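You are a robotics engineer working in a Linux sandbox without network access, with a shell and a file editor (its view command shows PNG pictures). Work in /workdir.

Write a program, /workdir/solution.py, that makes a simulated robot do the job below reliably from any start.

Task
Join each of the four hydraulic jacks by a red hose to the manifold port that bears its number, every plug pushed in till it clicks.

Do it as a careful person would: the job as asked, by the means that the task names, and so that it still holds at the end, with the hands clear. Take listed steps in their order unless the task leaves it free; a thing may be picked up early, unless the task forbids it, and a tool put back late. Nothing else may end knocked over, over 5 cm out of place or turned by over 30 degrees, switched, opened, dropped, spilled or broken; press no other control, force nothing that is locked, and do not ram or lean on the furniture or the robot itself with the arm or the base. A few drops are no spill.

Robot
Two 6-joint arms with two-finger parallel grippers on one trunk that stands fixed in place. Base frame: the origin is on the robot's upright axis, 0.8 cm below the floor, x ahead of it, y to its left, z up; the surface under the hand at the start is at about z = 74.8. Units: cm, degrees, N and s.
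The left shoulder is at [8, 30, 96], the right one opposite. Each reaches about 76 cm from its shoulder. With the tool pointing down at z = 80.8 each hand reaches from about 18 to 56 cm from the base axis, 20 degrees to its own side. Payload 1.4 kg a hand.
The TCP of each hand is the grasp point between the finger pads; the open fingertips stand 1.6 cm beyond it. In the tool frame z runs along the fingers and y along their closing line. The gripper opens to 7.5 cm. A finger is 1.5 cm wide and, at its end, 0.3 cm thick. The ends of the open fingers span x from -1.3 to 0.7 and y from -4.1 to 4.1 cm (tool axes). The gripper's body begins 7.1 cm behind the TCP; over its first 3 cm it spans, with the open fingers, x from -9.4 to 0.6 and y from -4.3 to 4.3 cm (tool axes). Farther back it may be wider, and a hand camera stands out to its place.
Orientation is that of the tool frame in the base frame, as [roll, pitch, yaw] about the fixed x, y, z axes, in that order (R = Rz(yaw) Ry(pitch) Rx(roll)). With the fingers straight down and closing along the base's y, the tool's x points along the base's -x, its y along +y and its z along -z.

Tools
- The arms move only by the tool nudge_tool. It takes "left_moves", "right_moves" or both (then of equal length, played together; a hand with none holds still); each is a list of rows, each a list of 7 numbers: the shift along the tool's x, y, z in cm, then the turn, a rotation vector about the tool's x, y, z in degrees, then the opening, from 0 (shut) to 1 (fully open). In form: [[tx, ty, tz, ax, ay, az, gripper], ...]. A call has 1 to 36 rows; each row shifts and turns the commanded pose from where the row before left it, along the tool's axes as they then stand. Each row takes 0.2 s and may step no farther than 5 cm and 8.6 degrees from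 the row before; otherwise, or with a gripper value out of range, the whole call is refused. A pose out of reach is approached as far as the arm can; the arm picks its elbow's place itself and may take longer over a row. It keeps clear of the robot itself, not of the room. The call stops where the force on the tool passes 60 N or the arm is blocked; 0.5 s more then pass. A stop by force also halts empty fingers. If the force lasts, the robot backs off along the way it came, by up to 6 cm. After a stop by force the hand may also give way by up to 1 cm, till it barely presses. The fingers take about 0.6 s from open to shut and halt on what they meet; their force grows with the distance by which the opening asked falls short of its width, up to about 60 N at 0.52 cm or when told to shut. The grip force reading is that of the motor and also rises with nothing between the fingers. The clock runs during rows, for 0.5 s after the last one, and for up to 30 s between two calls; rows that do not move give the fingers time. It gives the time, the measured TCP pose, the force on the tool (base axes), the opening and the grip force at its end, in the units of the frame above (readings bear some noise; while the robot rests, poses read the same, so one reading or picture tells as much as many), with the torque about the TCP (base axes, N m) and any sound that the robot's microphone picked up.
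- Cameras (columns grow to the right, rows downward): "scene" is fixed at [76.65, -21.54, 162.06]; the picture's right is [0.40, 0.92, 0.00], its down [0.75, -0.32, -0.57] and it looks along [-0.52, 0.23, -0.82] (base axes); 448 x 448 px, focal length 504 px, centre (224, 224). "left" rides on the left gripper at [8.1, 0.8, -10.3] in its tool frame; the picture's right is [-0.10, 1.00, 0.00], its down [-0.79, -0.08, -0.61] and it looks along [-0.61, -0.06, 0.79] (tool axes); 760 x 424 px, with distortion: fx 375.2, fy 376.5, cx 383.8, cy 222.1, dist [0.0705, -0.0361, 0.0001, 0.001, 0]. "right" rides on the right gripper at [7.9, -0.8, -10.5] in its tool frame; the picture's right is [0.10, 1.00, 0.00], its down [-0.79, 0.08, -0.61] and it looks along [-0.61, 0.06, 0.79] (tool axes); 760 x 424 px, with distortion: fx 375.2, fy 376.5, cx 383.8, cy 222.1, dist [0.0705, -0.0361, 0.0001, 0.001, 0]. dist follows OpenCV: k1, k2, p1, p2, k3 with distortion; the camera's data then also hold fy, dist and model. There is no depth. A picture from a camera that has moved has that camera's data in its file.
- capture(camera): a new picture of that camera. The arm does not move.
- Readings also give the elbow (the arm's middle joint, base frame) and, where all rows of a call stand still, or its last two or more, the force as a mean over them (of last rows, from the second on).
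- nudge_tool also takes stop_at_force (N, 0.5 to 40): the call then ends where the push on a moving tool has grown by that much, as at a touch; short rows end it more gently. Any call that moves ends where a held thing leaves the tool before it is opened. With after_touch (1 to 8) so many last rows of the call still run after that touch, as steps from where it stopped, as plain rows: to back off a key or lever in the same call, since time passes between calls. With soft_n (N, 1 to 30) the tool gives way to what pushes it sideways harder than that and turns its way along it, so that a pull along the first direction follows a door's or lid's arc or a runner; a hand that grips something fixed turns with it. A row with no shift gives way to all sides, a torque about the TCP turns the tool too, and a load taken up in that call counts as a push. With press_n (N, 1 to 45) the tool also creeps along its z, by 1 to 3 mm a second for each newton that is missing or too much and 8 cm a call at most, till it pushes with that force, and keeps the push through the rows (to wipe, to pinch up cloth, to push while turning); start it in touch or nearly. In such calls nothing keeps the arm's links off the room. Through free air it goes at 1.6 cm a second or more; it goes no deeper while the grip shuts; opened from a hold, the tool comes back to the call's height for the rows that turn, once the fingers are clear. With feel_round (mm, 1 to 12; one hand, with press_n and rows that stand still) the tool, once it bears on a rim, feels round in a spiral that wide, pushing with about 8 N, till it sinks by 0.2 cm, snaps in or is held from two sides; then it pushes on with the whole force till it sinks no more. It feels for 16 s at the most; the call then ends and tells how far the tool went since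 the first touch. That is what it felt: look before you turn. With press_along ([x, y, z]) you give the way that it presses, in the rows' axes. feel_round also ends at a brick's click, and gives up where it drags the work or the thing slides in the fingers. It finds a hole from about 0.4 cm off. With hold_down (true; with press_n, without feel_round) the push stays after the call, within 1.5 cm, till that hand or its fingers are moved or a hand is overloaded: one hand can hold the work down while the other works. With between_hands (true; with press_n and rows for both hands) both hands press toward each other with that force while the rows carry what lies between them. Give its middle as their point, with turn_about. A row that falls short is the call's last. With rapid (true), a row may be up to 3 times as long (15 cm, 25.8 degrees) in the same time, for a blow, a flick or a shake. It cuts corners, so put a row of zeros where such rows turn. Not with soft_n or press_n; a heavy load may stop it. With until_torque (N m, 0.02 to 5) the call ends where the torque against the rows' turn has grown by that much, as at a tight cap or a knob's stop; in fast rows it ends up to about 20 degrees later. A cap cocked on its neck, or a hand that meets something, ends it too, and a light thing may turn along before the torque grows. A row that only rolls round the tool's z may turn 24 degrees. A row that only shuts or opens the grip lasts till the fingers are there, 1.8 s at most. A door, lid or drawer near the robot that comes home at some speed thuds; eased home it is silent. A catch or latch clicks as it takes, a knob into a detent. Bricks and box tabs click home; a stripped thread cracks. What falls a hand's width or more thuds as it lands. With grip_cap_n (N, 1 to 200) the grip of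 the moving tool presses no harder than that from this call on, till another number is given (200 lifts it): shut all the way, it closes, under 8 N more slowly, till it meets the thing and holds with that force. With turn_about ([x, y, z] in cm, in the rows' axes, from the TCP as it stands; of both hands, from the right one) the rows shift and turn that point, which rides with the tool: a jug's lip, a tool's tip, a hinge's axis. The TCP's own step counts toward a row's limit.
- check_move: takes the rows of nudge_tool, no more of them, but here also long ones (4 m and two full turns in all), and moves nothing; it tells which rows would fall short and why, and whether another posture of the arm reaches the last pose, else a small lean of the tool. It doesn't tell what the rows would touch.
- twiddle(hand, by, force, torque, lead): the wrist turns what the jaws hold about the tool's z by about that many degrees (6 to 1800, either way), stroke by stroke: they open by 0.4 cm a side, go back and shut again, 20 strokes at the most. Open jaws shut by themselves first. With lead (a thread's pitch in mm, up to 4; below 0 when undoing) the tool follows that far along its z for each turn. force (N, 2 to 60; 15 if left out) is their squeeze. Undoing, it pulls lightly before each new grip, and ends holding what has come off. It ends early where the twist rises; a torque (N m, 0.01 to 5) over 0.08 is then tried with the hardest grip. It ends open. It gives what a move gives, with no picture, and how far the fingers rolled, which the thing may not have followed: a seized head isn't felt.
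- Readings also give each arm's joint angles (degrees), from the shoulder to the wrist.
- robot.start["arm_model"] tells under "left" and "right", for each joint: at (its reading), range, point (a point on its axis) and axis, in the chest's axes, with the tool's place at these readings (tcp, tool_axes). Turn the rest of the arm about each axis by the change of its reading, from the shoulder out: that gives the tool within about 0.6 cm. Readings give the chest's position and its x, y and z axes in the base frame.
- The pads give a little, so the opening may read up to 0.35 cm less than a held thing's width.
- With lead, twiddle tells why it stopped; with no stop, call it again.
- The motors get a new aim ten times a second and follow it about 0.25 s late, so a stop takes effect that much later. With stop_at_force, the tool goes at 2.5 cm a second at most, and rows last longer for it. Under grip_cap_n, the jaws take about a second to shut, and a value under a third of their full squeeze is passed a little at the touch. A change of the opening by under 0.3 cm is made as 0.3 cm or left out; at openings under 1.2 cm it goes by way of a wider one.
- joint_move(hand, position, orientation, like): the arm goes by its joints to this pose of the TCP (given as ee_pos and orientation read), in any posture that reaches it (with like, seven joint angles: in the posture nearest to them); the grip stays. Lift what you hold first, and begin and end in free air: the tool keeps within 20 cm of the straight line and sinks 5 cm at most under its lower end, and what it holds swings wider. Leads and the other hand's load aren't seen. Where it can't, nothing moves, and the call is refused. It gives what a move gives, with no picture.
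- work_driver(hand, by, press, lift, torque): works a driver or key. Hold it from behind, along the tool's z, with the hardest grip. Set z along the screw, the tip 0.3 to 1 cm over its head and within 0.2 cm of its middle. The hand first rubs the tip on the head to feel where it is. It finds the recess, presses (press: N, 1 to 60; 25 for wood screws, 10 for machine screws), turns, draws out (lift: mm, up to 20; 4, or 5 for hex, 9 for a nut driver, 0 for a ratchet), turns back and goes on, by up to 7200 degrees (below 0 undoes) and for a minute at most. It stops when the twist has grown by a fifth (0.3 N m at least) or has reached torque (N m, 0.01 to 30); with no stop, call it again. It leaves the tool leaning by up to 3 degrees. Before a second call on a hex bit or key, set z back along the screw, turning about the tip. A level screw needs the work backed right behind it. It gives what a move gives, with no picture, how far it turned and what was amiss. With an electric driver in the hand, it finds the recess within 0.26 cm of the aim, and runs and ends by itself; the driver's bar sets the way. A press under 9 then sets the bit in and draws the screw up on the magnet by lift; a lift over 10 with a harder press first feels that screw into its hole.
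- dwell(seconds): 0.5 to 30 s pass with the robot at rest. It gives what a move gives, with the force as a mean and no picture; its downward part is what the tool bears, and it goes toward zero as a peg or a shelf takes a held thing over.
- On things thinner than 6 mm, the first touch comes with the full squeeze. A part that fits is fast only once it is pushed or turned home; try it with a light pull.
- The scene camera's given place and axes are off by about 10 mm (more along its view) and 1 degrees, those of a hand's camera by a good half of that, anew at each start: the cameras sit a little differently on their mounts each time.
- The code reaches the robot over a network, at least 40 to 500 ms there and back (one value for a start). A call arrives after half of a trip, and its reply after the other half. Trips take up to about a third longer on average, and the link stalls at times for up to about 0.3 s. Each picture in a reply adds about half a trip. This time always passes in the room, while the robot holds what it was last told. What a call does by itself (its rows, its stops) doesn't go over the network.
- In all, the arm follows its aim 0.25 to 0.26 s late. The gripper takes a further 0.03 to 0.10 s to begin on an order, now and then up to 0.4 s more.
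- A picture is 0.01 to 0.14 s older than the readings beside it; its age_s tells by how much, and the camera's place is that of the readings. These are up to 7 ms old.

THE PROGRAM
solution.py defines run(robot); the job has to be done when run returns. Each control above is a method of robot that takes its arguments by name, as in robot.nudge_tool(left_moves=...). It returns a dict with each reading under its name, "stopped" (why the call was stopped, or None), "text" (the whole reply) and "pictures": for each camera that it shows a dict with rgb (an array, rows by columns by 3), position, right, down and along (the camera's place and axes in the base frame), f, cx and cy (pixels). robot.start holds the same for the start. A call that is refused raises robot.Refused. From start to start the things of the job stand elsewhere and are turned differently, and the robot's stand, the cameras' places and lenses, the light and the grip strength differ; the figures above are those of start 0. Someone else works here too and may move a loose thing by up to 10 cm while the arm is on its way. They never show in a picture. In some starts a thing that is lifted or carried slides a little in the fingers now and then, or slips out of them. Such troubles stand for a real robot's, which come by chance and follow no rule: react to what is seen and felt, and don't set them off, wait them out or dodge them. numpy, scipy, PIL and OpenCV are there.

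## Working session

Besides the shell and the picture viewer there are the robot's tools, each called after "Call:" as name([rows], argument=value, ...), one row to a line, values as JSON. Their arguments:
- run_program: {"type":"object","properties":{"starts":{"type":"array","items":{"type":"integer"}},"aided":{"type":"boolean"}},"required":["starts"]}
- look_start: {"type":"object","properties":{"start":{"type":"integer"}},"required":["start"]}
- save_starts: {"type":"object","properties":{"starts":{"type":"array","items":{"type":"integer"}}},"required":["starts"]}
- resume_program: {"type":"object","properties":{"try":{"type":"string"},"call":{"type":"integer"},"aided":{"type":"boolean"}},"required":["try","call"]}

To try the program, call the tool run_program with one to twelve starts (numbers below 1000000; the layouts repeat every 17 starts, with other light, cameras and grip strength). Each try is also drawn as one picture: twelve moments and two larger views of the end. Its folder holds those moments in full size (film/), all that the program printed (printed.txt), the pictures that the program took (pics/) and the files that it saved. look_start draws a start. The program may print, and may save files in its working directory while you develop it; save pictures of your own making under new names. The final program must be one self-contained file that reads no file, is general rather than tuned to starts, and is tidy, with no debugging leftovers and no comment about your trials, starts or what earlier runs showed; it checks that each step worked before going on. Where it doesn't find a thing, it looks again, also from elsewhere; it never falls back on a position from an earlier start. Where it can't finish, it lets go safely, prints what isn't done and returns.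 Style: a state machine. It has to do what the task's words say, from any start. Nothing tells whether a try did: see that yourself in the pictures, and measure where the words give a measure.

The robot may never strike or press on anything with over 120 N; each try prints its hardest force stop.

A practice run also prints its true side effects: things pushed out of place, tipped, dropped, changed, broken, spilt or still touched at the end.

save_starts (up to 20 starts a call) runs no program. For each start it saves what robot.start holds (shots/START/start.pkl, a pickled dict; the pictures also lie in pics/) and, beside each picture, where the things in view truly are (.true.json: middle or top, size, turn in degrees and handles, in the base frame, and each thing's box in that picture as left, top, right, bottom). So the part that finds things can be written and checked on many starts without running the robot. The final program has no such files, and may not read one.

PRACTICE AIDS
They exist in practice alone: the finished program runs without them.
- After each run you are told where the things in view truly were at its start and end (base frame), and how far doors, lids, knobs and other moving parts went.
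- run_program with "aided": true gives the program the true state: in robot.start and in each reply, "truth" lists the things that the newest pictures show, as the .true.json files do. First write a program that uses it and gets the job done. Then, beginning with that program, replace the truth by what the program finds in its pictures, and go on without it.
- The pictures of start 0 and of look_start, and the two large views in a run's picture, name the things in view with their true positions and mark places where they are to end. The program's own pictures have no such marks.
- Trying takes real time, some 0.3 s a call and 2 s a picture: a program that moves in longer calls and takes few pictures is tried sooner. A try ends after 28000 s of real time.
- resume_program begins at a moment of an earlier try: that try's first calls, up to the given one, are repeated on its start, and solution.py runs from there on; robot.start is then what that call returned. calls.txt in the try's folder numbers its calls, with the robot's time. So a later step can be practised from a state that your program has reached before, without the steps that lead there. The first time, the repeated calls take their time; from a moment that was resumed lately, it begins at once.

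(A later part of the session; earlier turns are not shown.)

View /workdir/v/h0.png

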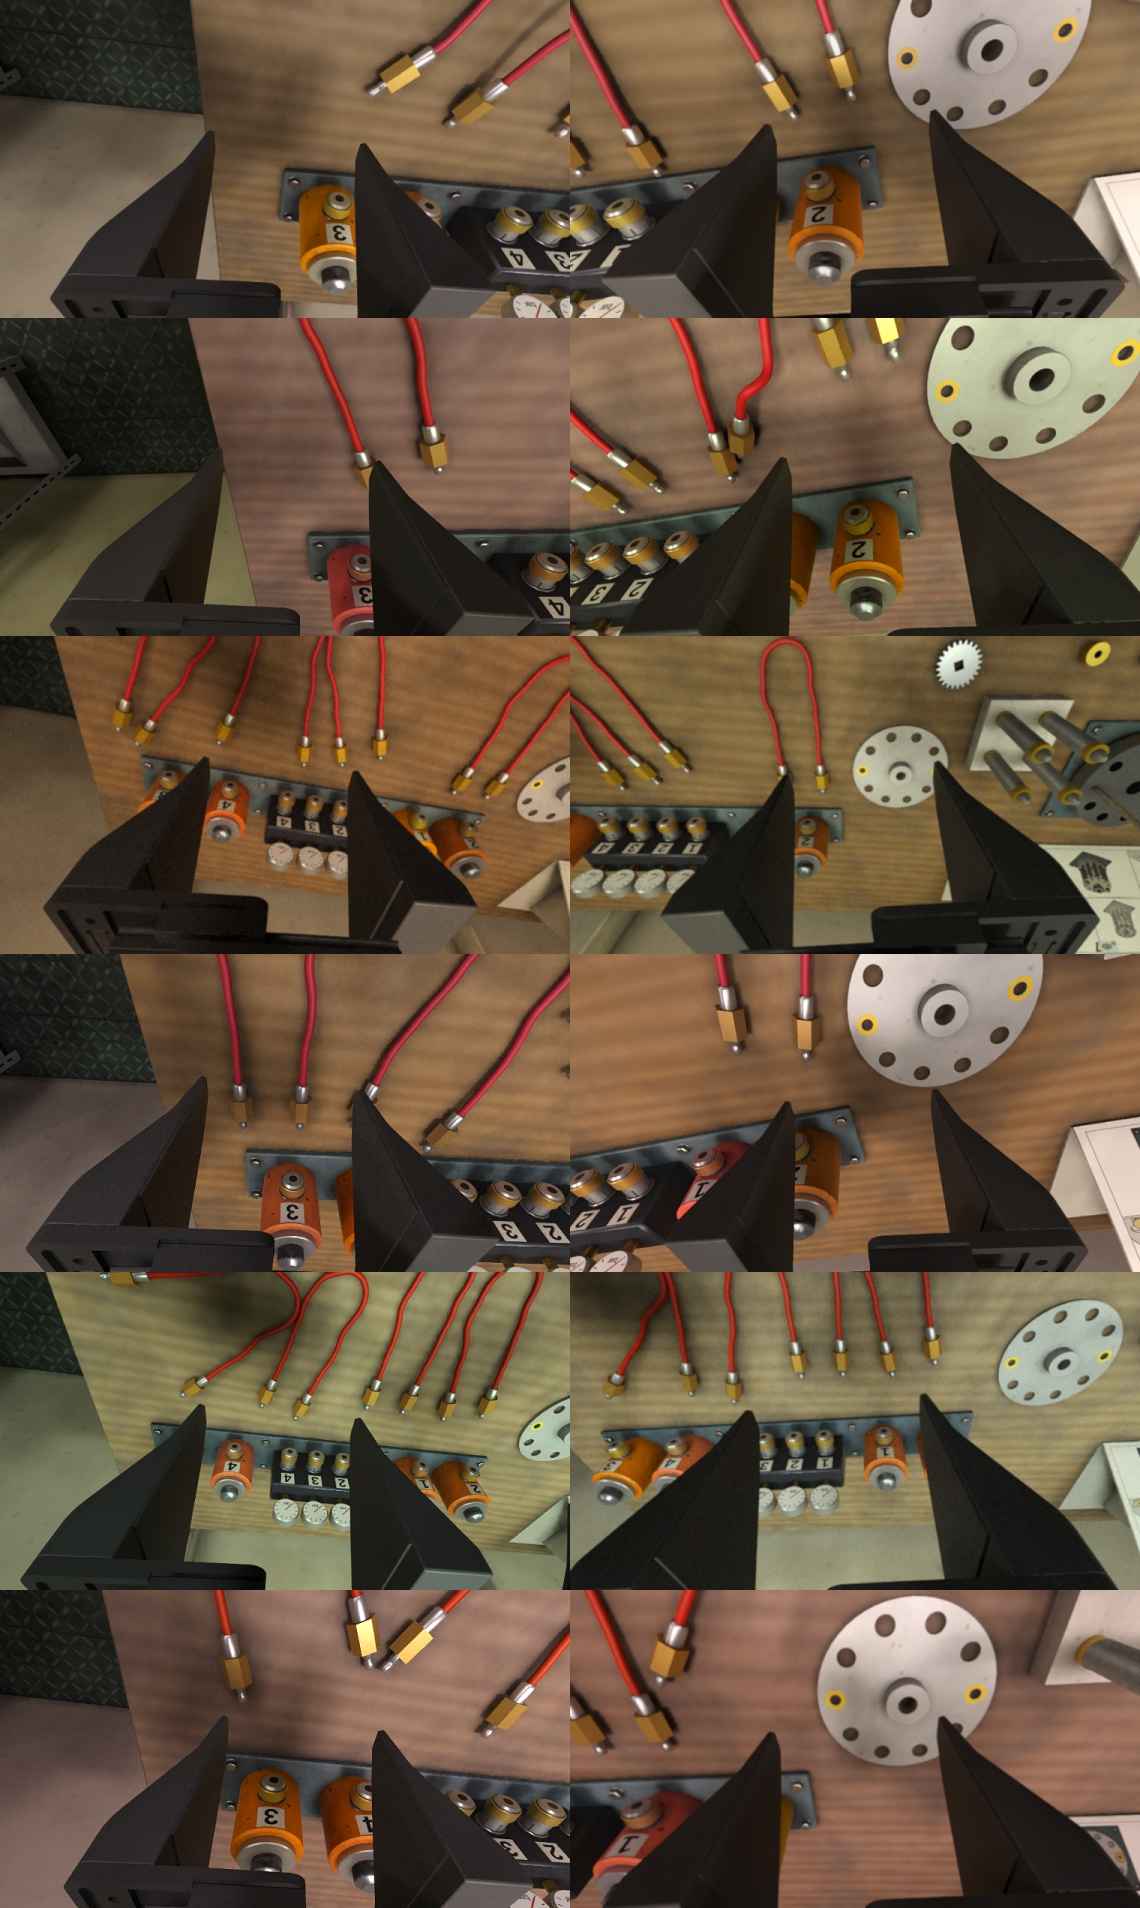

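View /workdir/v/h1.png

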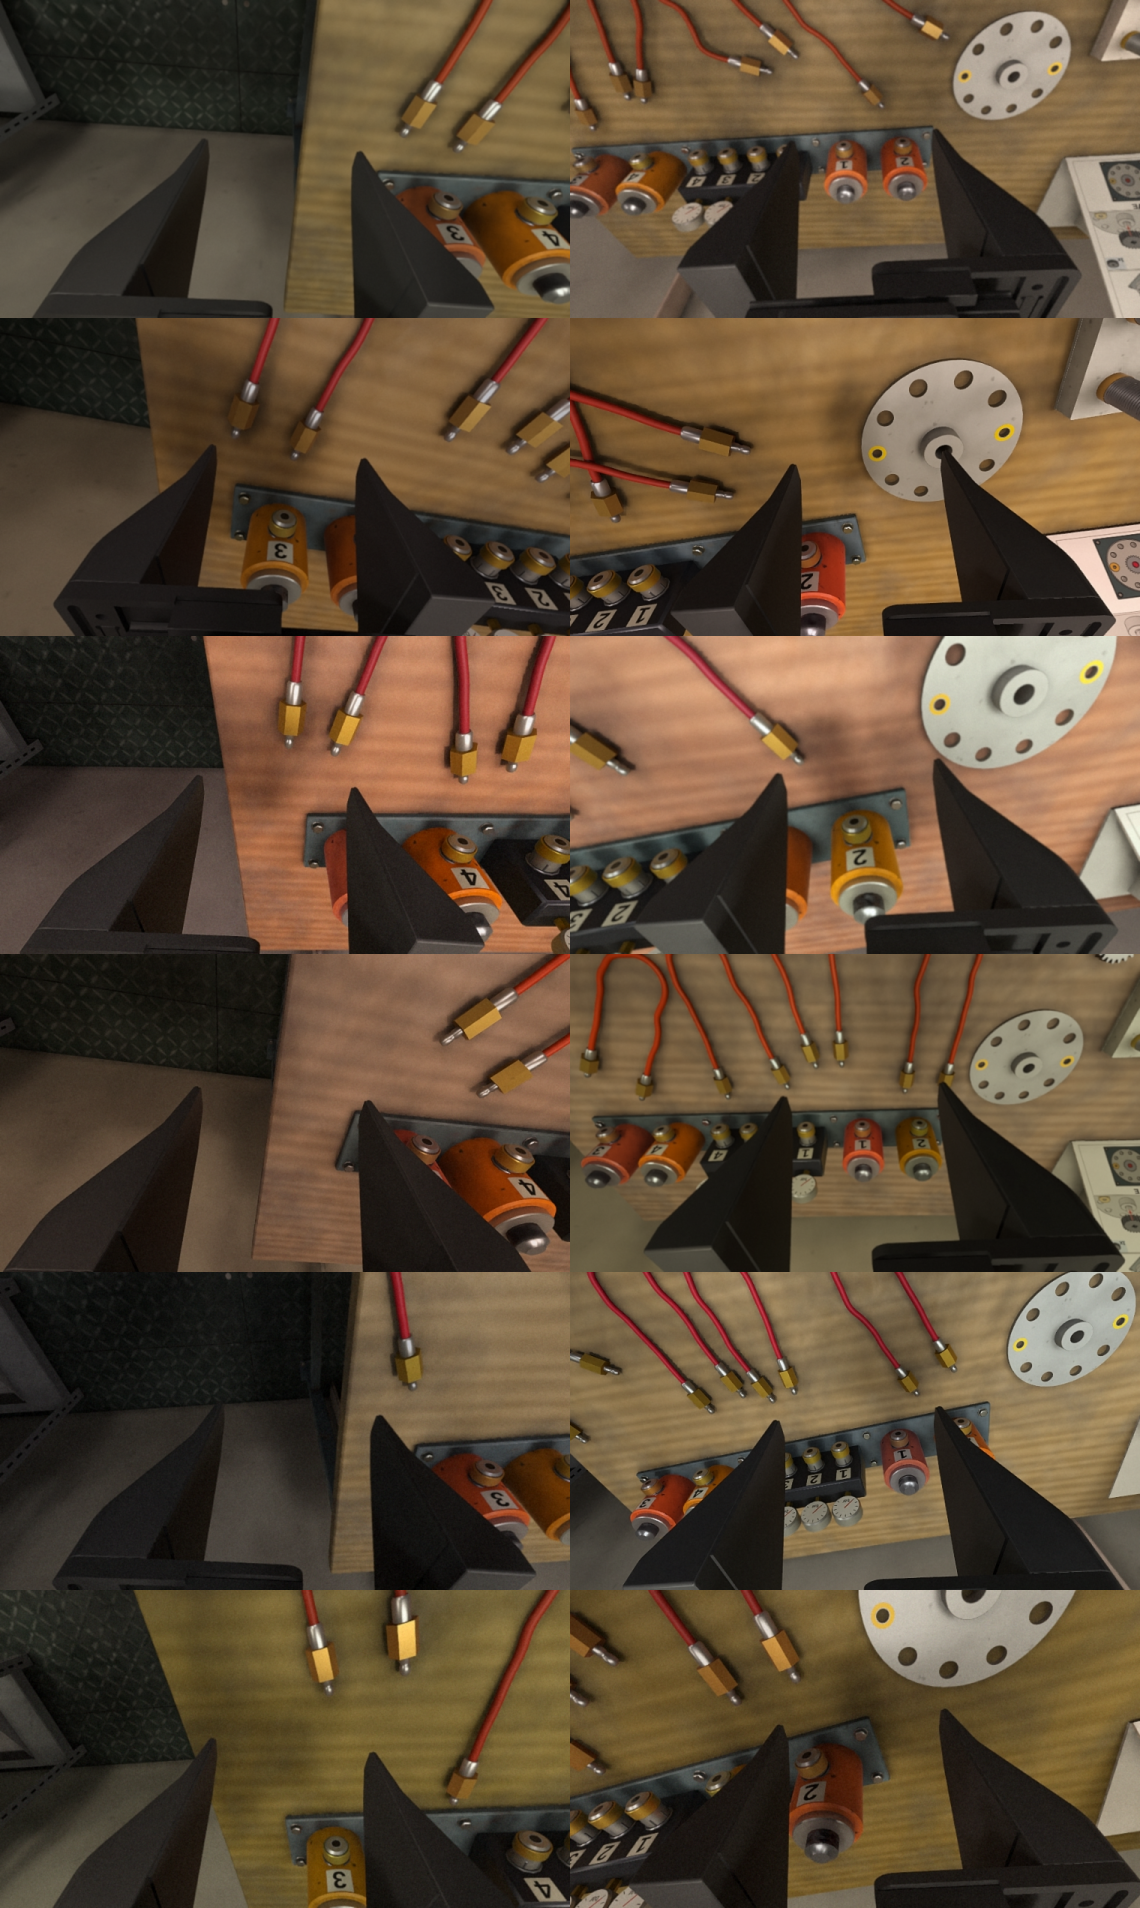

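View /workdir/v/h2.png

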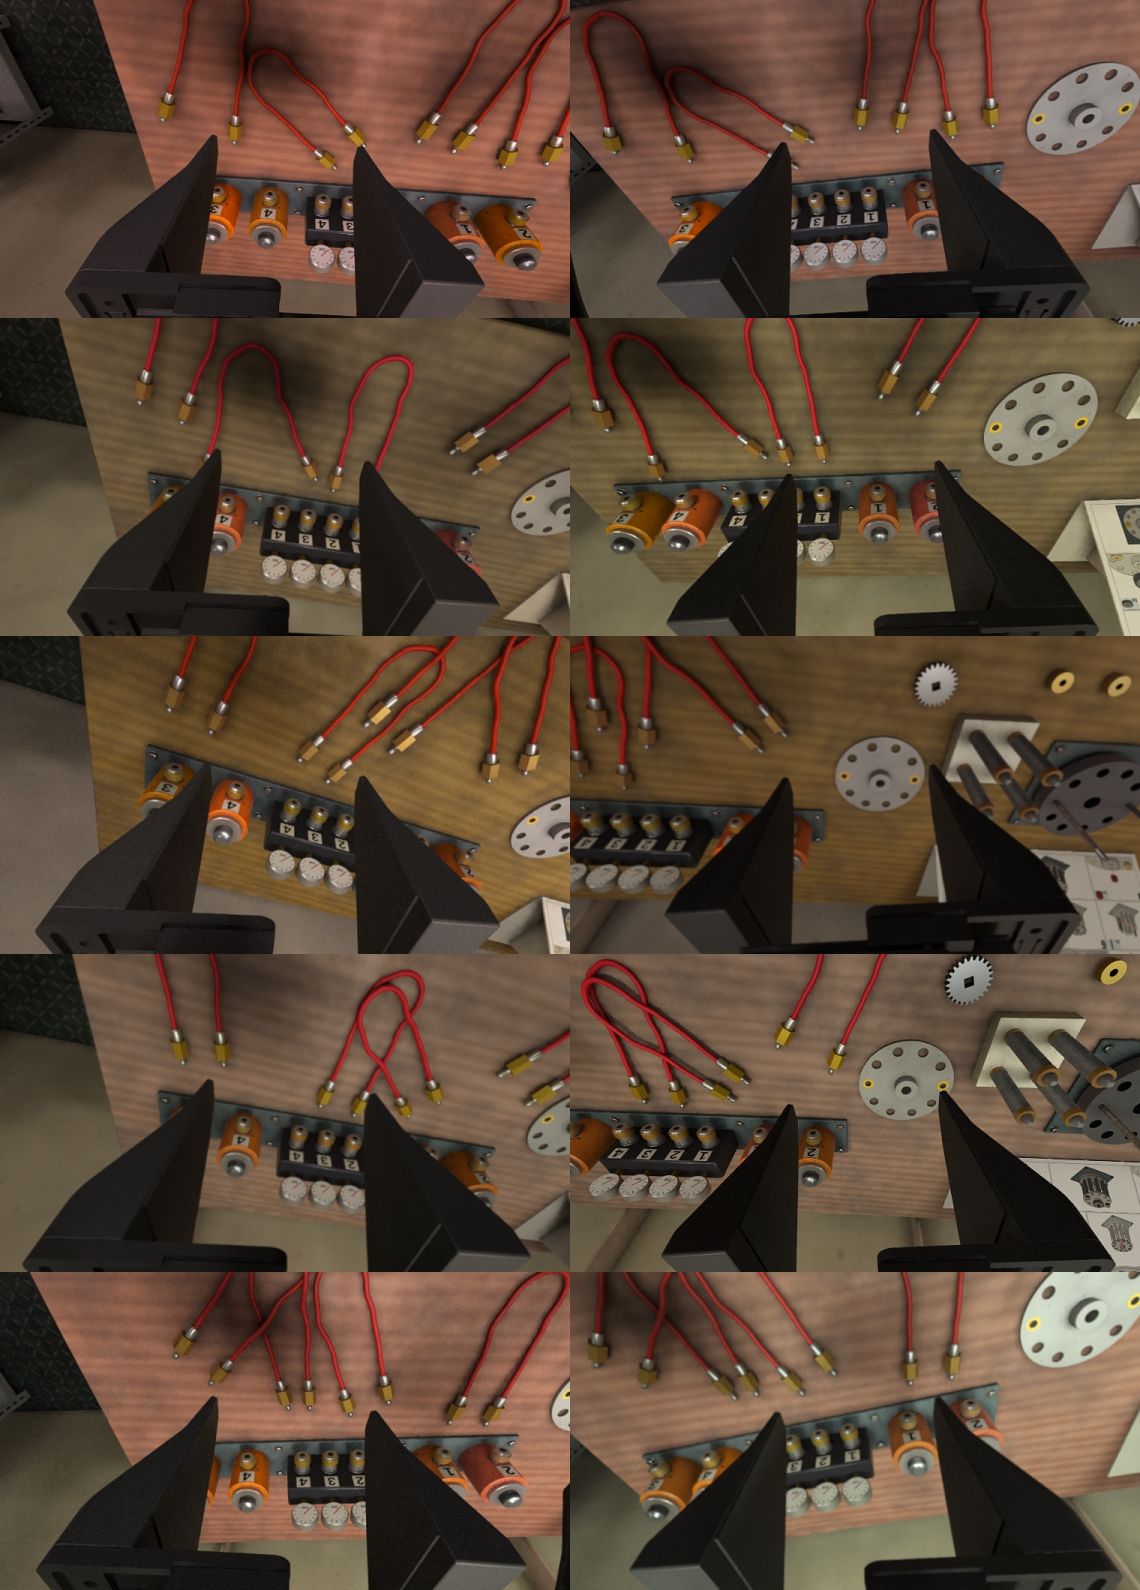

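```bash
cd /workdir; python3 -c "
import json
for i in range(17):
    seen={}
    for c in ['scene','left','right']:
        d=json.load(open(f'shots/{i}/pics/000_{c}.true.json'))
        for t in d['things']:
            seen[(t['name'],tuple(t['centre']))]=t
    print('---',i)
    for k,t in seen.items():
        if t['name']=='hose plug': print('   ',t['centre'],t['yaw'],t['tilt'],t['foot_top_z'])
        elif 'hose' in t['name']: print('  H',t['top_z'])
        elif i<2 or t['name'] in('top plate','gear wheel'): print(' ',t['name'],t['centre'])
"
```

```text
--- 0
  H 75.8
    [42.0, 24.1, 75.8] -74.0 90 [74.8, 76.7]
    [40.6, 29.7, 75.8] -80.0 90 [74.8, 76.7]
  H 75.8
    [45.2, 3.1, 75.8] -99.0 90 [74.8, 76.7]
    [46.2, 10.1, 75.8] -93.0 90 [74.8, 76.7]
  H 76.1
    [39.4, -0.5, 76.0] 112.0 99 [74.6, 77.3]
    [39.9, -3.7, 75.8] 78.0 90 [74.8, 76.8]
  H 78.0
    [40.6, -13.9, 76.0] -105.0 76 [74.4, 77.7]
    [38.7, -21.2, 75.8] -132.0 90 [74.8, 76.7]
  top plate [40.5, 41.0, 75.9]
  gear wheel [24.8, 46.0, 75.5]
  candle holder [33.5, 56.3, 76.0]
--- 1
  H 79.6
    [36.9, 27.3, 76.1] -59.0 78 [74.1, 78.0]
    [35.9, 31.0, 75.8] -75.0 90 [74.4, 77.3]
  H 78.2
    [45.7, 15.4, 75.8] -96.0 90 [74.9, 76.8]
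    [43.6, 18.0, 76.2] -117.0 72 [74.4, 77.9]
  H 75.8
    [46.7, 6.4, 75.8] -67.0 90 [74.9, 76.8]
    [49.2, 0.8, 75.8] -67.0 90 [74.9, 76.8]
  H 75.8
    [44.5, -17.3, 75.8] -61.0 90 [74.9, 76.8]
    [47.4, -22.6, 75.8] -61.0 90 [74.9, 76.8]
  top plate [40.6, 41.6, 76.0]
  gear wheel [24.6, 45.2, 75.6]
  filter candle [35.4, 53.7, 82.0]
  candle holder [32.3, 56.2, 76.1]
--- 2
  H 75.2
    [46.4, 16.1, 75.2] -95.0 90 [74.2, 76.1]
    [47.0, 22.1, 75.2] -95.0 90 [74.2, 76.1]
  H 75.2
    [42.7, -4.9, 75.2] -73.0 90 [74.2, 76.1]
    [40.9, 0.8, 75.2] -73.0 90 [74.2, 76.1]
  H 75.2
    [43.1, -10.5, 75.2] -86.0 90 [74.2, 76.1]
    [40.7, -22.7, 75.2] -115.0 90 [74.2, 76.1]
  H 75.2
    [42.4, -34.4, 75.2] -128.0 90 [74.2, 76.1]
    [40.0, -36.9, 75.2] -117.0 90 [74.2, 76.1]
  gear wheel [32.1, 42.2, 74.9]
  top plate [46.9, 34.9, 75.3]
--- 3
  H 75.9
    [38.6, 19.9, 75.9] -102.0 90 [75.0, 76.9]
    [39.8, 25.8, 75.9] -102.0 90 [75.0, 76.9]
  H 75.9
    [34.2, -6.2, 75.9] -135.0 90 [75.0, 76.9]
    [38.7, -2.1, 75.9] -136.0 90 [75.0, 76.9]
  H 75.9
    [49.1, -11.5, 75.9] -99.0 90 [75.0, 76.9]
    [47.2, -20.9, 75.9] -93.0 90 [75.0, 76.9]
  H 75.9
    [48.5, -27.1, 75.9] -81.0 90 [75.0, 76.9]
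    [49.5, -33.0, 75.9] -81.0 90 [75.0, 76.9]
  top plate [39.1, 36.9, 76.1]
  gear wheel [23.0, 40.3, 75.7]
--- 4
  H 74.6
    [39.9, 18.8, 74.6] -79.0 90 [73.6, 75.5]
    [38.8, 24.6, 74.6] -79.0 90 [73.6, 75.5]
  H 74.6
    [38.9, 6.3, 74.6] -93.0 90 [73.6, 75.5]
    [39.2, 12.3, 74.6] -93.0 90 [73.6, 75.5]
  H 74.6
    [42.2, -4.2, 74.6] -109.0 90 [73.6, 75.5]
    [40.2, -9.9, 74.6] -109.0 90 [73.6, 75.5]
  H 74.6
    [40.2, -21.0, 74.6] -140.0 90 [73.6, 75.5]
    [26.2, -27.1, 74.6] -172.0 90 [73.6, 75.5]
  top plate [42.7, 41.7, 74.7]
  gear wheel [27.4, 47.7, 74.3]
--- 5
  H 76.0
    [32.0, 10.0, 75.9] -137.0 89 [74.9, 76.9]
    [38.9, 16.4, 75.9] -129.0 90 [74.9, 76.8]
  H 75.9
    [44.5, 6.6, 75.9] -90.0 90 [74.9, 76.8]
    [44.5, 12.6, 75.9] -90.0 90 [74.9, 76.8]
  H 75.9
    [42.6, -10.2, 75.9] -101.0 90 [74.9, 76.8]
    [37.7, -21.0, 75.9] -122.0 90 [74.9, 76.8]
  H 75.9
    [37.4, -24.8, 75.9] -63.0 90 [74.9, 76.8]
    [41.2, -34.6, 75.9] -77.0 90 [74.9, 76.8]
  top plate [43.5, 34.5, 76.0]
--- 6
  H 74.8
    [41.6, 32.1, 74.8] -52.0 90 [73.8, 75.7]
    [33.1, 39.7, 74.8] -29.0 90 [73.8, 75.7]
  H 75.4
    [36.8, 15.5, 74.9] -21.0 85 [73.7, 76.1]
    [33.9, 20.2, 74.8] -47.0 90 [73.8, 75.7]
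  H 75.2
    [39.2, -0.7, 74.8] -114.0 89 [73.8, 75.8]
    [38.4, -3.3, 74.8] -100.0 90 [73.8, 75.7]
  H 74.8
    [43.4, -11.7, 74.8] -102.0 90 [73.8, 75.7]
    [42.1, -17.5, 74.8] -102.0 90 [73.8, 75.7]
  top plate [39.5, 51.3, 74.9]
  gear wheel [23.8, 56.4, 74.5]
--- 7
  H 76.6
    [46.4, 12.2, 76.0] -34.0 85 [74.8, 77.2]
    [41.6, 16.4, 75.9] -35.0 88 [74.9, 76.9]
  H 75.9
    [43.3, -3.2, 75.9] -112.0 90 [74.9, 76.8]
    [45.5, 2.4, 75.9] -112.0 90 [74.9, 76.8]
  H 75.9
    [40.7, -7.9, 75.9] -111.0 90 [74.9, 76.8]
    [40.0, -14.5, 75.9] -101.0 90 [74.9, 76.8]
  H 75.9
    [44.1, -28.0, 75.9] -105.0 90 [74.9, 76.8]
    [42.5, -33.8, 75.9] -105.0 90 [74.9, 76.8]
  top plate [46.8, 36.4, 76.0]
  gear wheel [31.6, 42.6, 75.6]
--- 8
  H 75.8
    [42.1, 23.4, 75.8] -61.0 90 [74.8, 76.7]
    [33.8, 32.4, 75.8] -37.0 90 [74.8, 76.7]
  H 75.8
    [44.0, 0.4, 75.8] -69.0 90 [74.8, 76.7]
    [40.4, 8.3, 75.8] -63.0 90 [74.8, 76.7]
  H 75.8
    [42.2, -9.2, 75.8] -74.0 90 [74.8, 76.7]
    [43.7, -13.3, 75.8] -67.0 90 [74.8, 76.7]
  H 75.8
    [41.0, -24.5, 75.8] -102.0 90 [74.8, 76.7]
    [40.3, -29.1, 75.8] -93.0 90 [74.8, 76.7]
  top plate [41.3, 43.4, 75.9]
--- 9
  H 75.2
    [44.1, 32.3, 75.2] -96.0 90 [74.3, 76.2]
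    [44.8, 38.3, 75.2] -96.0 90 [74.3, 76.2]
  H 75.2
    [38.7, 18.2, 75.2] -80.0 90 [74.3, 76.2]
    [38.7, 22.6, 75.2] -92.0 90 [74.3, 76.2]
  H 75.2
    [42.1, 13.0, 75.2] -78.0 90 [74.3, 76.2]
    [43.2, 3.5, 75.2] -92.0 90 [74.3, 76.2]
  H 75.2
    [43.1, -8.9, 75.2] -127.0 90 [74.3, 76.2]
    [38.5, -14.6, 75.2] -130.0 90 [74.3, 76.2]
  top plate [43.1, 49.3, 75.4]
  gear wheel [27.8, 55.3, 75.0]
--- 10
  H 74.7
    [39.3, 33.9, 74.7] -58.0 90 [73.7, 75.6]
    [36.1, 39.0, 74.7] -58.0 90 [73.7, 75.6]
  H 74.7
    [38.0, 12.7, 74.7] -68.0 90 [73.7, 75.6]
    [36.8, 16.8, 74.7] -82.0 90 [73.7, 75.6]
  H 74.7
    [36.7, 8.7, 74.7] -69.0 90 [73.7, 75.6]
    [38.9, 3.1, 74.7] -69.0 90 [73.7, 75.6]
  H 74.7
    [32.6, -8.3, 74.7] -32.0 90 [73.7, 75.6]
    [42.2, -18.9, 74.7] -62.0 90 [73.7, 75.6]
  top plate [35.1, 54.7, 74.8]
--- 11
  H 75.8
    [40.5, 17.6, 75.8] -77.0 90 [74.9, 76.8]
    [39.1, 23.5, 75.8] -77.0 90 [74.9, 76.8]
  H 75.8
    [39.1, 3.6, 75.8] -60.0 90 [74.9, 76.8]
    [36.0, 8.7, 75.8] -60.0 90 [74.9, 76.8]
  H 75.8
    [46.6, -0.4, 75.8] -69.0 90 [74.9, 76.8]
    [49.4, -13.3, 75.8] -86.0 90 [74.9, 76.8]
  H 75.8
    [36.5, -22.8, 75.8] -70.0 90 [74.9, 76.8]
    [38.6, -28.5, 75.8] -70.0 90 [74.9, 76.8]
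  top plate [36.9, 37.7, 76.0]
  gear wheel [20.7, 40.4, 75.6]
--- 12
  H 74.1
    [39.5, 24.6, 74.1] -74.0 90 [73.1, 75.0]
    [37.8, 30.4, 74.1] -74.0 90 [73.1, 75.0]
  H 74.1
    [36.7, 10.9, 74.1] -99.0 90 [73.1, 75.0]
    [37.7, 16.8, 74.1] -99.0 90 [73.1, 75.0]
  H 74.1
    [39.5, 0.8, 74.1] -40.0 90 [73.1, 75.0]
    [44.7, -2.9, 74.1] -37.0 90 [73.1, 75.0]
  H 74.1
    [41.3, -18.3, 74.1] -93.0 90 [73.1, 75.0]
    [39.0, -28.7, 74.1] -111.0 90 [73.1, 75.0]
--- 13
  H 74.1
    [35.3, 16.4, 74.1] -122.0 90 [73.2, 75.1]
    [38.5, 21.5, 74.1] -122.0 90 [73.2, 75.1]
  H 74.1
    [44.7, -0.9, 74.1] -90.0 90 [73.2, 75.1]
    [44.8, 5.1, 74.1] -91.0 90 [73.2, 75.1]
  H 74.1
    [43.2, -5.6, 74.1] -58.0 90 [73.2, 75.1]
    [45.2, -22.8, 74.1] -107.0 90 [73.2, 75.1]
  H 74.1
    [35.5, -25.0, 74.1] -112.0 90 [73.2, 75.1]
    [33.3, -30.5, 74.1] -112.0 90 [73.2, 75.1]
  top plate [44.9, 37.9, 74.3]
  gear wheel [29.9, 44.5, 73.9]
--- 14
  H 75.3
    [38.8, 12.2, 75.1] -66.0 89 [74.0, 76.2]
    [36.8, 16.8, 75.1] -68.0 90 [74.1, 76.0]
  H 75.5
    [32.4, -6.8, 75.1] -122.0 88 [74.0, 76.2]
    [35.9, -1.9, 75.1] -123.0 90 [74.1, 76.0]
  H 75.1
    [42.3, -10.2, 75.1] -123.0 90 [74.1, 76.0]
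    [39.1, -15.2, 75.1] -123.0 90 [74.1, 76.0]
  H 75.1
    [36.0, -28.9, 75.1] -115.0 90 [74.1, 76.0]
    [33.5, -34.4, 75.1] -115.0 90 [74.1, 76.0]
  gear wheel [35.4, 39.6, 74.8]
--- 15
  H 75.0
    [37.7, 17.7, 75.0] -128.0 90 [74.1, 76.0]
    [41.9, 24.7, 75.0] -117.0 90 [74.1, 76.0]
  H 75.5
    [47.3, 4.7, 75.1] -49.0 86 [73.9, 76.3]
    [43.8, 8.3, 75.0] -51.0 89 [74.0, 76.0]
  H 75.0
    [47.7, -2.6, 75.0] -98.0 90 [74.0, 76.0]
    [46.6, -8.6, 75.0] -99.0 90 [74.1, 76.0]
  H 75.0
    [41.1, -25.1, 75.0] -85.0 90 [74.1, 76.0]
    [41.6, -31.1, 75.0] -85.0 90 [74.1, 76.0]
  gear wheel [32.1, 41.9, 74.8]
  top plate [47.2, 35.3, 75.2]
--- 16
  H 74.7
    [41.5, 21.6, 74.7] -89.0 90 [73.8, 75.7]
    [41.4, 27.6, 74.7] -89.0 90 [73.8, 75.7]
  H 74.7
    [41.2, 4.1, 74.7] -64.0 90 [73.8, 75.7]
    [38.6, 9.5, 74.7] -64.0 90 [73.8, 75.7]
  H 75.0
    [40.3, -2.1, 74.7] -80.0 90 [73.8, 75.7]
    [40.6, -5.9, 74.7] -70.0 90 [73.8, 75.7]
  H 75.0
    [37.5, -15.4, 74.8] -129.0 86 [73.7, 75.9]
    [33.6, -19.8, 74.7] -127.0 90 [73.8, 75.7]
  top plate [37.1, 43.6, 74.9]
  gear wheel [21.1, 47.5, 74.5]
```

```bash
mkdir -p /workdir/dev; cd /workdir; cat > dev/base.py <<'EOF'
import numpy as np, pickle, time
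from scipy.spatial.transform import Rotation as Rot
def rpy(o): return Rot.from_euler('xyz', o, degrees=True).as_matrix()
def tool_R(tilt=0, yaw=0, roll=0):
    D=np.diag([-1.,1,-1])
    return Rot.from_euler('z',yaw,degrees=True).as_matrix()@Rot.from_euler('x',roll,degrees=True).as_matrix()@Rot.from_euler('y',-tilt,degrees=True).as_matrix()@D
class Arm:
    def __init__(s, robot, side):
        s.robot=robot; s.side=side; s.take(robot.start); s.cp=s.p.copy(); s.cR=s.R.copy(); s.g=1.0 if robot.start[side+'_width']>7 else 0.
    def take(s,r):
        s.r=r; s.p=np.array(r[s.side+'_ee_pos']); s.R=rpy(r[s.side+'_orientation'])
    def rows(s,p,R,g=None,step=4.0,ang=8.0,hold=0):
        g=s.g if g is None else g
        d=np.array(p,float)-s.cp; w=Rot.from_matrix(s.cR.T@R).as_rotvec(degrees=True)
        n=int(max(1,np.ceil(np.linalg.norm(d)/step),np.ceil(np.linalg.norm(w)/ang)))
        rows=[]; Rc=s.cR.copy()
        for i in range(n):
            rows.append(list(map(float,Rc.T@d/n))+list(map(float,w/n))+[g]); Rc=Rc@Rot.from_rotvec(w/n,degrees=True).as_matrix()
        rows+=[[0,0,0,0,0,0,g]]*hold
        s.cp=np.array(p,float); s.cR=R; s.g=g
        return rows
    def go(s,p,R=None,g=None,step=4.0,ang=8.0,hold=0,**kw):
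        R=s.cR if R is None else R
        r=s.robot.nudge_tool(**{s.side+'_moves':s.rows(p,R,g,step,ang,hold)},**kw); s.take(r)
        print(s.side,'t',r['clock'],'cmd',np.round(s.cp,2),'err',np.round(s.p-s.cp,2),'rot',np.round(Rot.from_matrix(s.R@s.cR.T).as_rotvec(degrees=True),1),'F',r[s.side+'_ft_force'],'w',r[s.side+'_width'],r['stopped'],list(r.get('pictures',{})))
        return r
EOF
cat > solution.py <<'EOF'
import sys; sys.path.insert(0,'/workdir/dev')
from base import *
def run(robot):
    L=Arm(robot,'left'); R=Arm(robot,'right')
    log=[]
    r=L.go([35,30,100],tool_R(0)); print(r['text']); print(r.keys())
    r=R.go([35,-30,100],tool_R(0)); log.append(r)
    r=robot.capture(camera='right'); print(r['text']); print(r.keys())
    for p,t,y in [([42,-20,95],0,0),([42,-5,95],0,0),([44,-22,86],20,0),([44,-5,86],20,0),([44,-5,84],40,0),([46,-22,84],40,0),([46,-22,86],30,40),([46,-5,86],30,40),([48,-35,90],30,70),([52,-5,100],-15,0),([52,-20,100],-15,0),([35,-10,105],-25,0)]:
        r=R.go(p,tool_R(t,y)); log.append(r)
    print(r['text'])
    r=R.go([40,-12,100],tool_R(45,70),g=1)
    r=L.go([42,12,98],tool_R(0,0),g=1)
    r=robot.capture(camera='right')
    r=L.go([42,12,98],tool_R(0,0),g=0.27)
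    r=robot.capture(camera='right')
    r=L.go([42,12,98],tool_R(0,90),g=0.27)
    r=robot.capture(camera='right')
    r=L.go([42,12,98],tool_R(0,90),g=1)
    r=robot.capture(camera='right')
    pickle.dump(log,open('log.pkl','wb'))
EOF
```

```text
(no output)
```

Call:
run_program(starts=[0], aided=true)

```text
start 0: the program ran to its end; ended at 32 s after 24 calls; force stops 0; side effects: none; picture: runs/002_start0/film.png
truly, at the start (base frame, cm): red hydraulic hose middle [30.1, 24.3, 75.4]; hose plug middle [42.0, 24.1, 75.8], turned -74.0 degrees; hose plug middle [40.6, 29.7, 75.8], turned -80.0 degrees; red hydraulic hose middle [34.3, 7.8, 75.4]; hose plug middle [45.2, 3.1, 75.8], turned -99.0 degrees; hose plug middle [46.2, 10.1, 75.8], turned -93.0 degrees; red hydraulic hose middle [28.7, -2.9, 75.5]; hose plug middle [39.4, -0.5, 76.0], turned 112.0 degrees; hose plug middle [39.9, -3.7, 75.8], turned 78.0 degrees; red hydraulic hose middle [29.6, -12.9, 75.9]; hose plug middle [40.6, -13.9, 76.0], turned -105.0 degrees; hose plug middle [38.7, -21.2, 75.8], turned -132.0 degrees; top plate middle [40.5, 41.0, 75.9], turned -88.0 degrees; gear wheel middle [24.8, 46.0, 75.5], turned -68.0 degrees; candle holder middle [33.5, 56.3, 76.0], turned -88.0 degrees
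truly, at the end (base frame, cm): red hydraulic hose middle [30.1, 24.3, 75.4]; hose plug middle [42.0, 24.1, 75.8], turned -74.0 degrees; hose plug middle [40.6, 29.7, 75.8], turned -80.0 degrees; red hydraulic hose middle [34.3, 7.8, 75.4]; hose plug middle [45.2, 3.1, 75.8], turned -99.0 degrees; hose plug middle [46.2, 10.1, 75.8], turned -93.0 degrees; red hydraulic hose middle [28.7, -2.9, 75.5]; hose plug middle [39.4, -0.5, 76.0], turned 112.0 degrees; hose plug middle [39.9, -3.7, 75.8], turned 78.0 degrees; red hydraulic hose middle [29.6, -12.9, 75.9]; hose plug middle [40.6, -13.9, 76.0], turned -105.0 degrees; hose plug middle [38.7, -21.2, 75.8], turned -132.0 degrees; top plate middle [40.5, 41.0, 75.9], turned -88.0 degrees; gear wheel middle [24.8, 46.0, 75.5], turned -68.0 degrees; filter candle middle [36.4, 53.6, 82.0], turned -88.0 degrees; filter candle middle [30.8, 53.4, 82.0], turned -88.0 degrees
] err [-0.1  -1.84 -0.18] rot [ 0.3 -0.3  0.1] F [5.4, 2.4, 0.8] w 7.49 None []
right t 7.4 cmd [ 44. -22.  86.] err [-0.06 -1.74 -0.36] rot [ 0.2  0.1 -0.4] F [-0.4, 0.7, 0.9] w 7.49 None []
right t 8.9 cmd [44. -5. 86.] err [-0.14 -1.61  0.02] rot [ 0.6 -0.4  0.1] F [-1.3, -1.7, -1.0] w 7.49 None []
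right t 10.1 cmd [44. -5. 84.] err [-0.07 -1.75 -0.22] rot [ 0.2 -0.  -0.1] F [2.9, 1.8, 0.0] w 7.49 None []
right t 11.7 cmd [ 46. -22.  84.] err [-0.06 -1.89 -0.18] rot [-0.   0.  -0.2] F [2.2, 0.7, -0.8] w 7.49 None []
right t 13.5 cmd [ 46. -22.  86.] err [-0.11 -1.81 -0.09] rot [ 0.1 -0.7 -0.2] F [-1.9, 0.7, -1.1] w 7.49 None []
right t 15.1 cmd [46. -5. 86.] err [-0.05 -1.85  0.13] rot [ 0.6 -0.6  0.3] F [-1.9, -1.2, 0.1] w 7.49 None []
right t 17.4 cmd [ 48. -35.  90.] err [-0.35 -1.79  0.01] rot [ 0.  -0.6 -0.3] F [3.4, 0.4, -0.2] w 7.49 None []
right t 19.2 cmd [ 52.  -5. 100.] err [ -2.37 -16.31  -4.96] rot [ 13.6 -19.8  31.9] F [-2.7, -0.6, -0.1] w 7.49 None []
right t 20.0 cmd [ 52. -20. 100.] err [-1.91 -1.89 -5.03] rot [ 13.5 -20.2  32. ] F [4.1, 1.1, 0.0] w 7.49 None []
right t 21.8 cmd [ 35. -10. 105.] err [ -5.11 -13.62 -11.02] rot [ 13.7 -19.9  32.2] F [2.2, 0.1, 1.0] w 7.49 None []
clock: 21.8
left_ee_pos: [34.92, 30.09, 99.88]
left_orientation: [179.9, -0.5, 180.0]
left_ft_force: [0.8, -0.3, -0.8]
left_torque: [0.01, -0.02, 0.04]
left_width: 7.49
left_grip_force: 0.1
left_joint angles: [-0.1, 14.0, 0.0, 84.6, 81.8, 90.1, -0.1]
left_elbow: [14.4, 30.0, 121.6]
right_ee_pos: [29.89, -23.62, 93.98]
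right_orientation: [172.7, -2.2, -145.6]
right_ft_force: [2.2, 0.1, 1.0]
right_torque: [0.0, 0.02, 0.0]
right_width: 7.49
right_grip_force: 0.0
right_joint angles: [14.3, 8.5, 0.0, 105.3, 70.7, 83.9, -20.2]
right_elbow: [11.69, -28.49, 122.11]
right joints allow a turn about the tool's z of: [140.0, -100.0]
chest position: [-0.0, -0.0, 96.0]
chest axes: [[1.0, 0.0, 0.0], [0.0, 1.0, 0.0], [0.0, 0.0, 1.0]]
right t 24.7 cmd [ 40. -12. 100.] err [-4.09 -9.22 -8.8 ] rot [ 10.9 -17.4  29.1] F [-2.1, 1.5, -0.4] w 7.49 None []
left t 26.3 cmd [42. 12. 98.] err [-0.65  1.74  0.2 ] rot [-0.5 -0.4 -0.1] F [-3.1, 0.5, -0.9] w 7.49 None []
left t 27.4 cmd [42. 12. 98.] err [-0.77  1.73  0.04] rot [-0.2 -0.2 -0.2] F [-0.4, 0.6, -0.4] w 2.05 None []
left t 30.5 cmd [42. 12. 98.] err [-0.87  1.86 -0.12] rot [-0.1  0.1 -0.1] F [1.5, -0.8, 0.9] w 2.05 None []
left t 31.8 cmd [42. 12. 98.] err [-0.87  1.9  -0.14] rot [-0.1  0.2 -0.1] F [0.8, 0.1, -0.6] w 7.45 None []
```

```bash
cd /workdir/runs/002_start0; ls . pics film; head -60 printed.txt; cat calls.txt | cut -c1-200
```

```text
.:
calls.txt
film
film.png
log.pkl
pics
printed.txt
solution.py

film:
00_0s.png
01_6s.png
02_6s.png
03_12s.png
04_12s.png
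05_17s.png
06_17s.png
07_25s.png
08_25s.png
09_30s.png
10_30s.png
11_32s.png

pics:
000_left.json
000_left.png
000_right.json
000_right.png
000_scene.json
000_scene.png
003_right.json
003_right.png
022_right.json
022_right.png
024_right.json
024_right.png
027_right.json
027_right.png
029_right.json
029_right.png
left t 1.4 cmd [ 35.  30. 100.] err [-0.15  0.06 -0.07] rot [ 0.1  0.6 -0. ] F [2.5, 0.9, 0.5] w 7.49 None []
clock: 1.4
left_ee_pos: [34.85, 30.06, 99.93]
left_orientation: [179.9, -0.6, 180.0]
left_ft_force: [2.5, 0.9, 0.5]
left_torque: [0.03, -0.05, -0.01]
left_width: 7.49
left_grip_force: 0.1
left_joint angles: [-0.1, 14.0, 0.0, 84.6, 82.0, 90.1, -0.1]
left_elbow: [14.4, 30.0, 121.6]
right_ee_pos: [39.07, -30.27, 88.39]
right_orientation: [-179.6, -1.7, 179.9]
right_ft_force: [-0.2, 0.4, -0.4]
right_torque: [-0.01, -0.04, -0.06]
right_width: 7.49
right_grip_force: 0.0
right_joint angles: [-0.2, 27.1, 0.0, 93.3, 61.3, 90.4, -0.2]
right_elbow: [20.01, -30.1, 119.49]
left joints allow a turn about the tool's z of: [120.0, -120.0]
chest position: [-0.0, -0.0, 96.0]
chest axes: [[1.0, 0.0, 0.0], [0.0, 1.0, 0.0], [0.0, 0.0, 1.0]]
dict_keys(['stopped', 'text', 'clock', 'left_ee_pos', 'left_orientation', 'left_ft_force', 'left_torque', 'left_width', 'left_grip_force', 'left_joint angles', 'left_elbow', 'right_ee_pos', 'right_orientation', 'right_ft_force', 'right_torque', 'right_width', 'right_grip_force', 'right_joint angles', 'right_elbow', "left joints allow a turn about the tool's z of", 'chest position', 'chest axes', 'truth', 'pictures'])
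right t 2.7 cmd [ 35. -30. 100.] err [ 0.01 -0.23 -0.27] rot [-0.2  0.3  0. ] F [-0.7, -0.2, -0.9] w 7.49 None []
taken
dict_keys(['stopped', 'text', 'taken', 'truth', 'pictures'])
right t 4.2 cmd [ 42. -20.  95.] err [-0.25 -0.08  0.29] rot [-0.2  0.7  0.1] F [-4.3, -0.6, -2.0] w 7.49 None []
right t 5.8 cmd [42. -5. 95.] err [-0.1  -1.84 -0.18] rot [ 0.3 -0.3  0.1] F [5.4, 2.4, 0.8] w 7.49 None []
right t 7.4 cmd [ 44. -22.  86.] err [-0.06 -1.74 -0.36] rot [ 0.2  0.1 -0.4] F [-0.4, 0.7, 0.9] w 7.49 None []
right t 8.9 cmd [44. -5. 86.] err [-0.14 -1.61  0.02] rot [ 0.6 -0.4  0.1] F [-1.3, -1.7, -1.0] w 7.49 None []
right t 10.1 cmd [44. -5. 84.] err [-0.07 -1.75 -0.22] rot [ 0.2 -0.  -0.1] F [2.9, 1.8, 0.0] w 7.49 None []
right t 11.7 cmd [ 46. -22.  84.] err [-0.06 -1.89 -0.18] rot [-0.   0.  -0.2] F [2.2, 0.7, -0.8] w 7.49 None []
right t 13.5 cmd [ 46. -22.  86.] err [-0.11 -1.81 -0.09] rot [ 0.1 -0.7 -0.2] F [-1.9, 0.7, -1.1] w 7.49 None []
right t 15.1 cmd [46. -5. 86.] err [-0.05 -1.85  0.13] rot [ 0.6 -0.6  0.3] F [-1.9, -1.2, 0.1] w 7.49 None []
right t 17.4 cmd [ 48. -35.  90.] err [-0.35 -1.79  0.01] rot [ 0.  -0.6 -0.3] F [3.4, 0.4, -0.2] w 7.49 None []
right t 19.2 cmd [ 52.  -5. 100.] err [ -2.37 -16.31  -4.96] rot [ 13.6 -19.8  31.9] F [-2.7, -0.6, -0.1] w 7.49 None []
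right t 20.0 cmd [ 52. -20. 100.] err [-1.91 -1.89 -5.03] rot [ 13.5 -20.2  32. ] F [4.1, 1.1, 0.0] w 7.49 None []
right t 21.8 cmd [ 35. -10. 105.] err [ -5.11 -13.62 -11.02] rot [ 13.7 -19.9  32.2] F [2.2, 0.1, 1.0] w 7.49 None []
clock: 21.8
left_ee_pos: [34.92, 30.09, 99.88]
left_orientation: [179.9, -0.5, 180.0]
left_ft_force: [0.8, -0.3, -0.8]
left_torque: [0.01, -0.02, 0.04]
left_width: 7.49
left_grip_force: 0.1
left_joint angles: [-0.1, 14.0, 0.0, 84.6, 81.8, 90.1, -0.1]
left_elbow: [14.4, 30.0, 121.6]
right_ee_pos: [29.89, -23.62, 93.98]
right_orientation: [172.7, -2.2, -145.6]
right_ft_force: [2.2, 0.1, 1.0]
right_torque: [0.0, 0.02, 0.0]
right_width: 7.49
right_grip_force: 0.0
right_joint angles: [14.3, 8.5, 0.0, 105.3, 70.7, 83.9, -20.2]
right_elbow: [11.69, -28.49, 122.11]
right joints allow a turn about the tool's z of: [140.0, -100.0]
chest position: [-0.0, -0.0, 96.0]
chest axes: [[1.0, 0.0, 0.0], [0.0, 1.0, 0.0], [0.0, 0.0, 1.0]]
right t 24.7 cmd [ 40. -12. 100.] err [-4.09 -9.22 -8.8 ] rot [ 10.9 -17.4  29.1] F [-2.1, 1.5, -0.4] w 7.49 None []
left t 26.3 cmd [42. 12. 98.] err [-0.65  1.74  0.2 ] rot [-0.5 -0.4 -0.1] F [-3.1, 0.5, -0.9] w 7.49 None []
left t 27.4 cmd [42. 12. 98.] err [-0.77  1.73  0.04] rot [-0.2 -0.2 -0.2] F [-0.4, 0.6, -0.4] w 2.05 None []
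1 1.4 s nudge_tool
2 2.7 s nudge_tool
3 2.8 s capture
4 4.2 s nudge_tool
5 5.8 s nudge_tool
6 7.4 s nudge_tool
7 8.9 s nudge_tool
8 10.1 s nudge_tool
9 11.7 s nudge_tool
10 13.5 s nudge_tool
11 15.1 s nudge_tool
12 17.4 s nudge_tool
13 19.2 s nudge_tool
14 20.0 s nudge_tool
15 21.8 s nudge_tool
16 24.7 s nudge_tool
17 26.3 s nudge_tool
18 26.4 s capture
19 27.4 s nudge_tool
20 27.5 s capture
21 30.5 s nudge_tool
22 30.6 s capture
23 31.8 s nudge_tool
24 31.8 s capture
```

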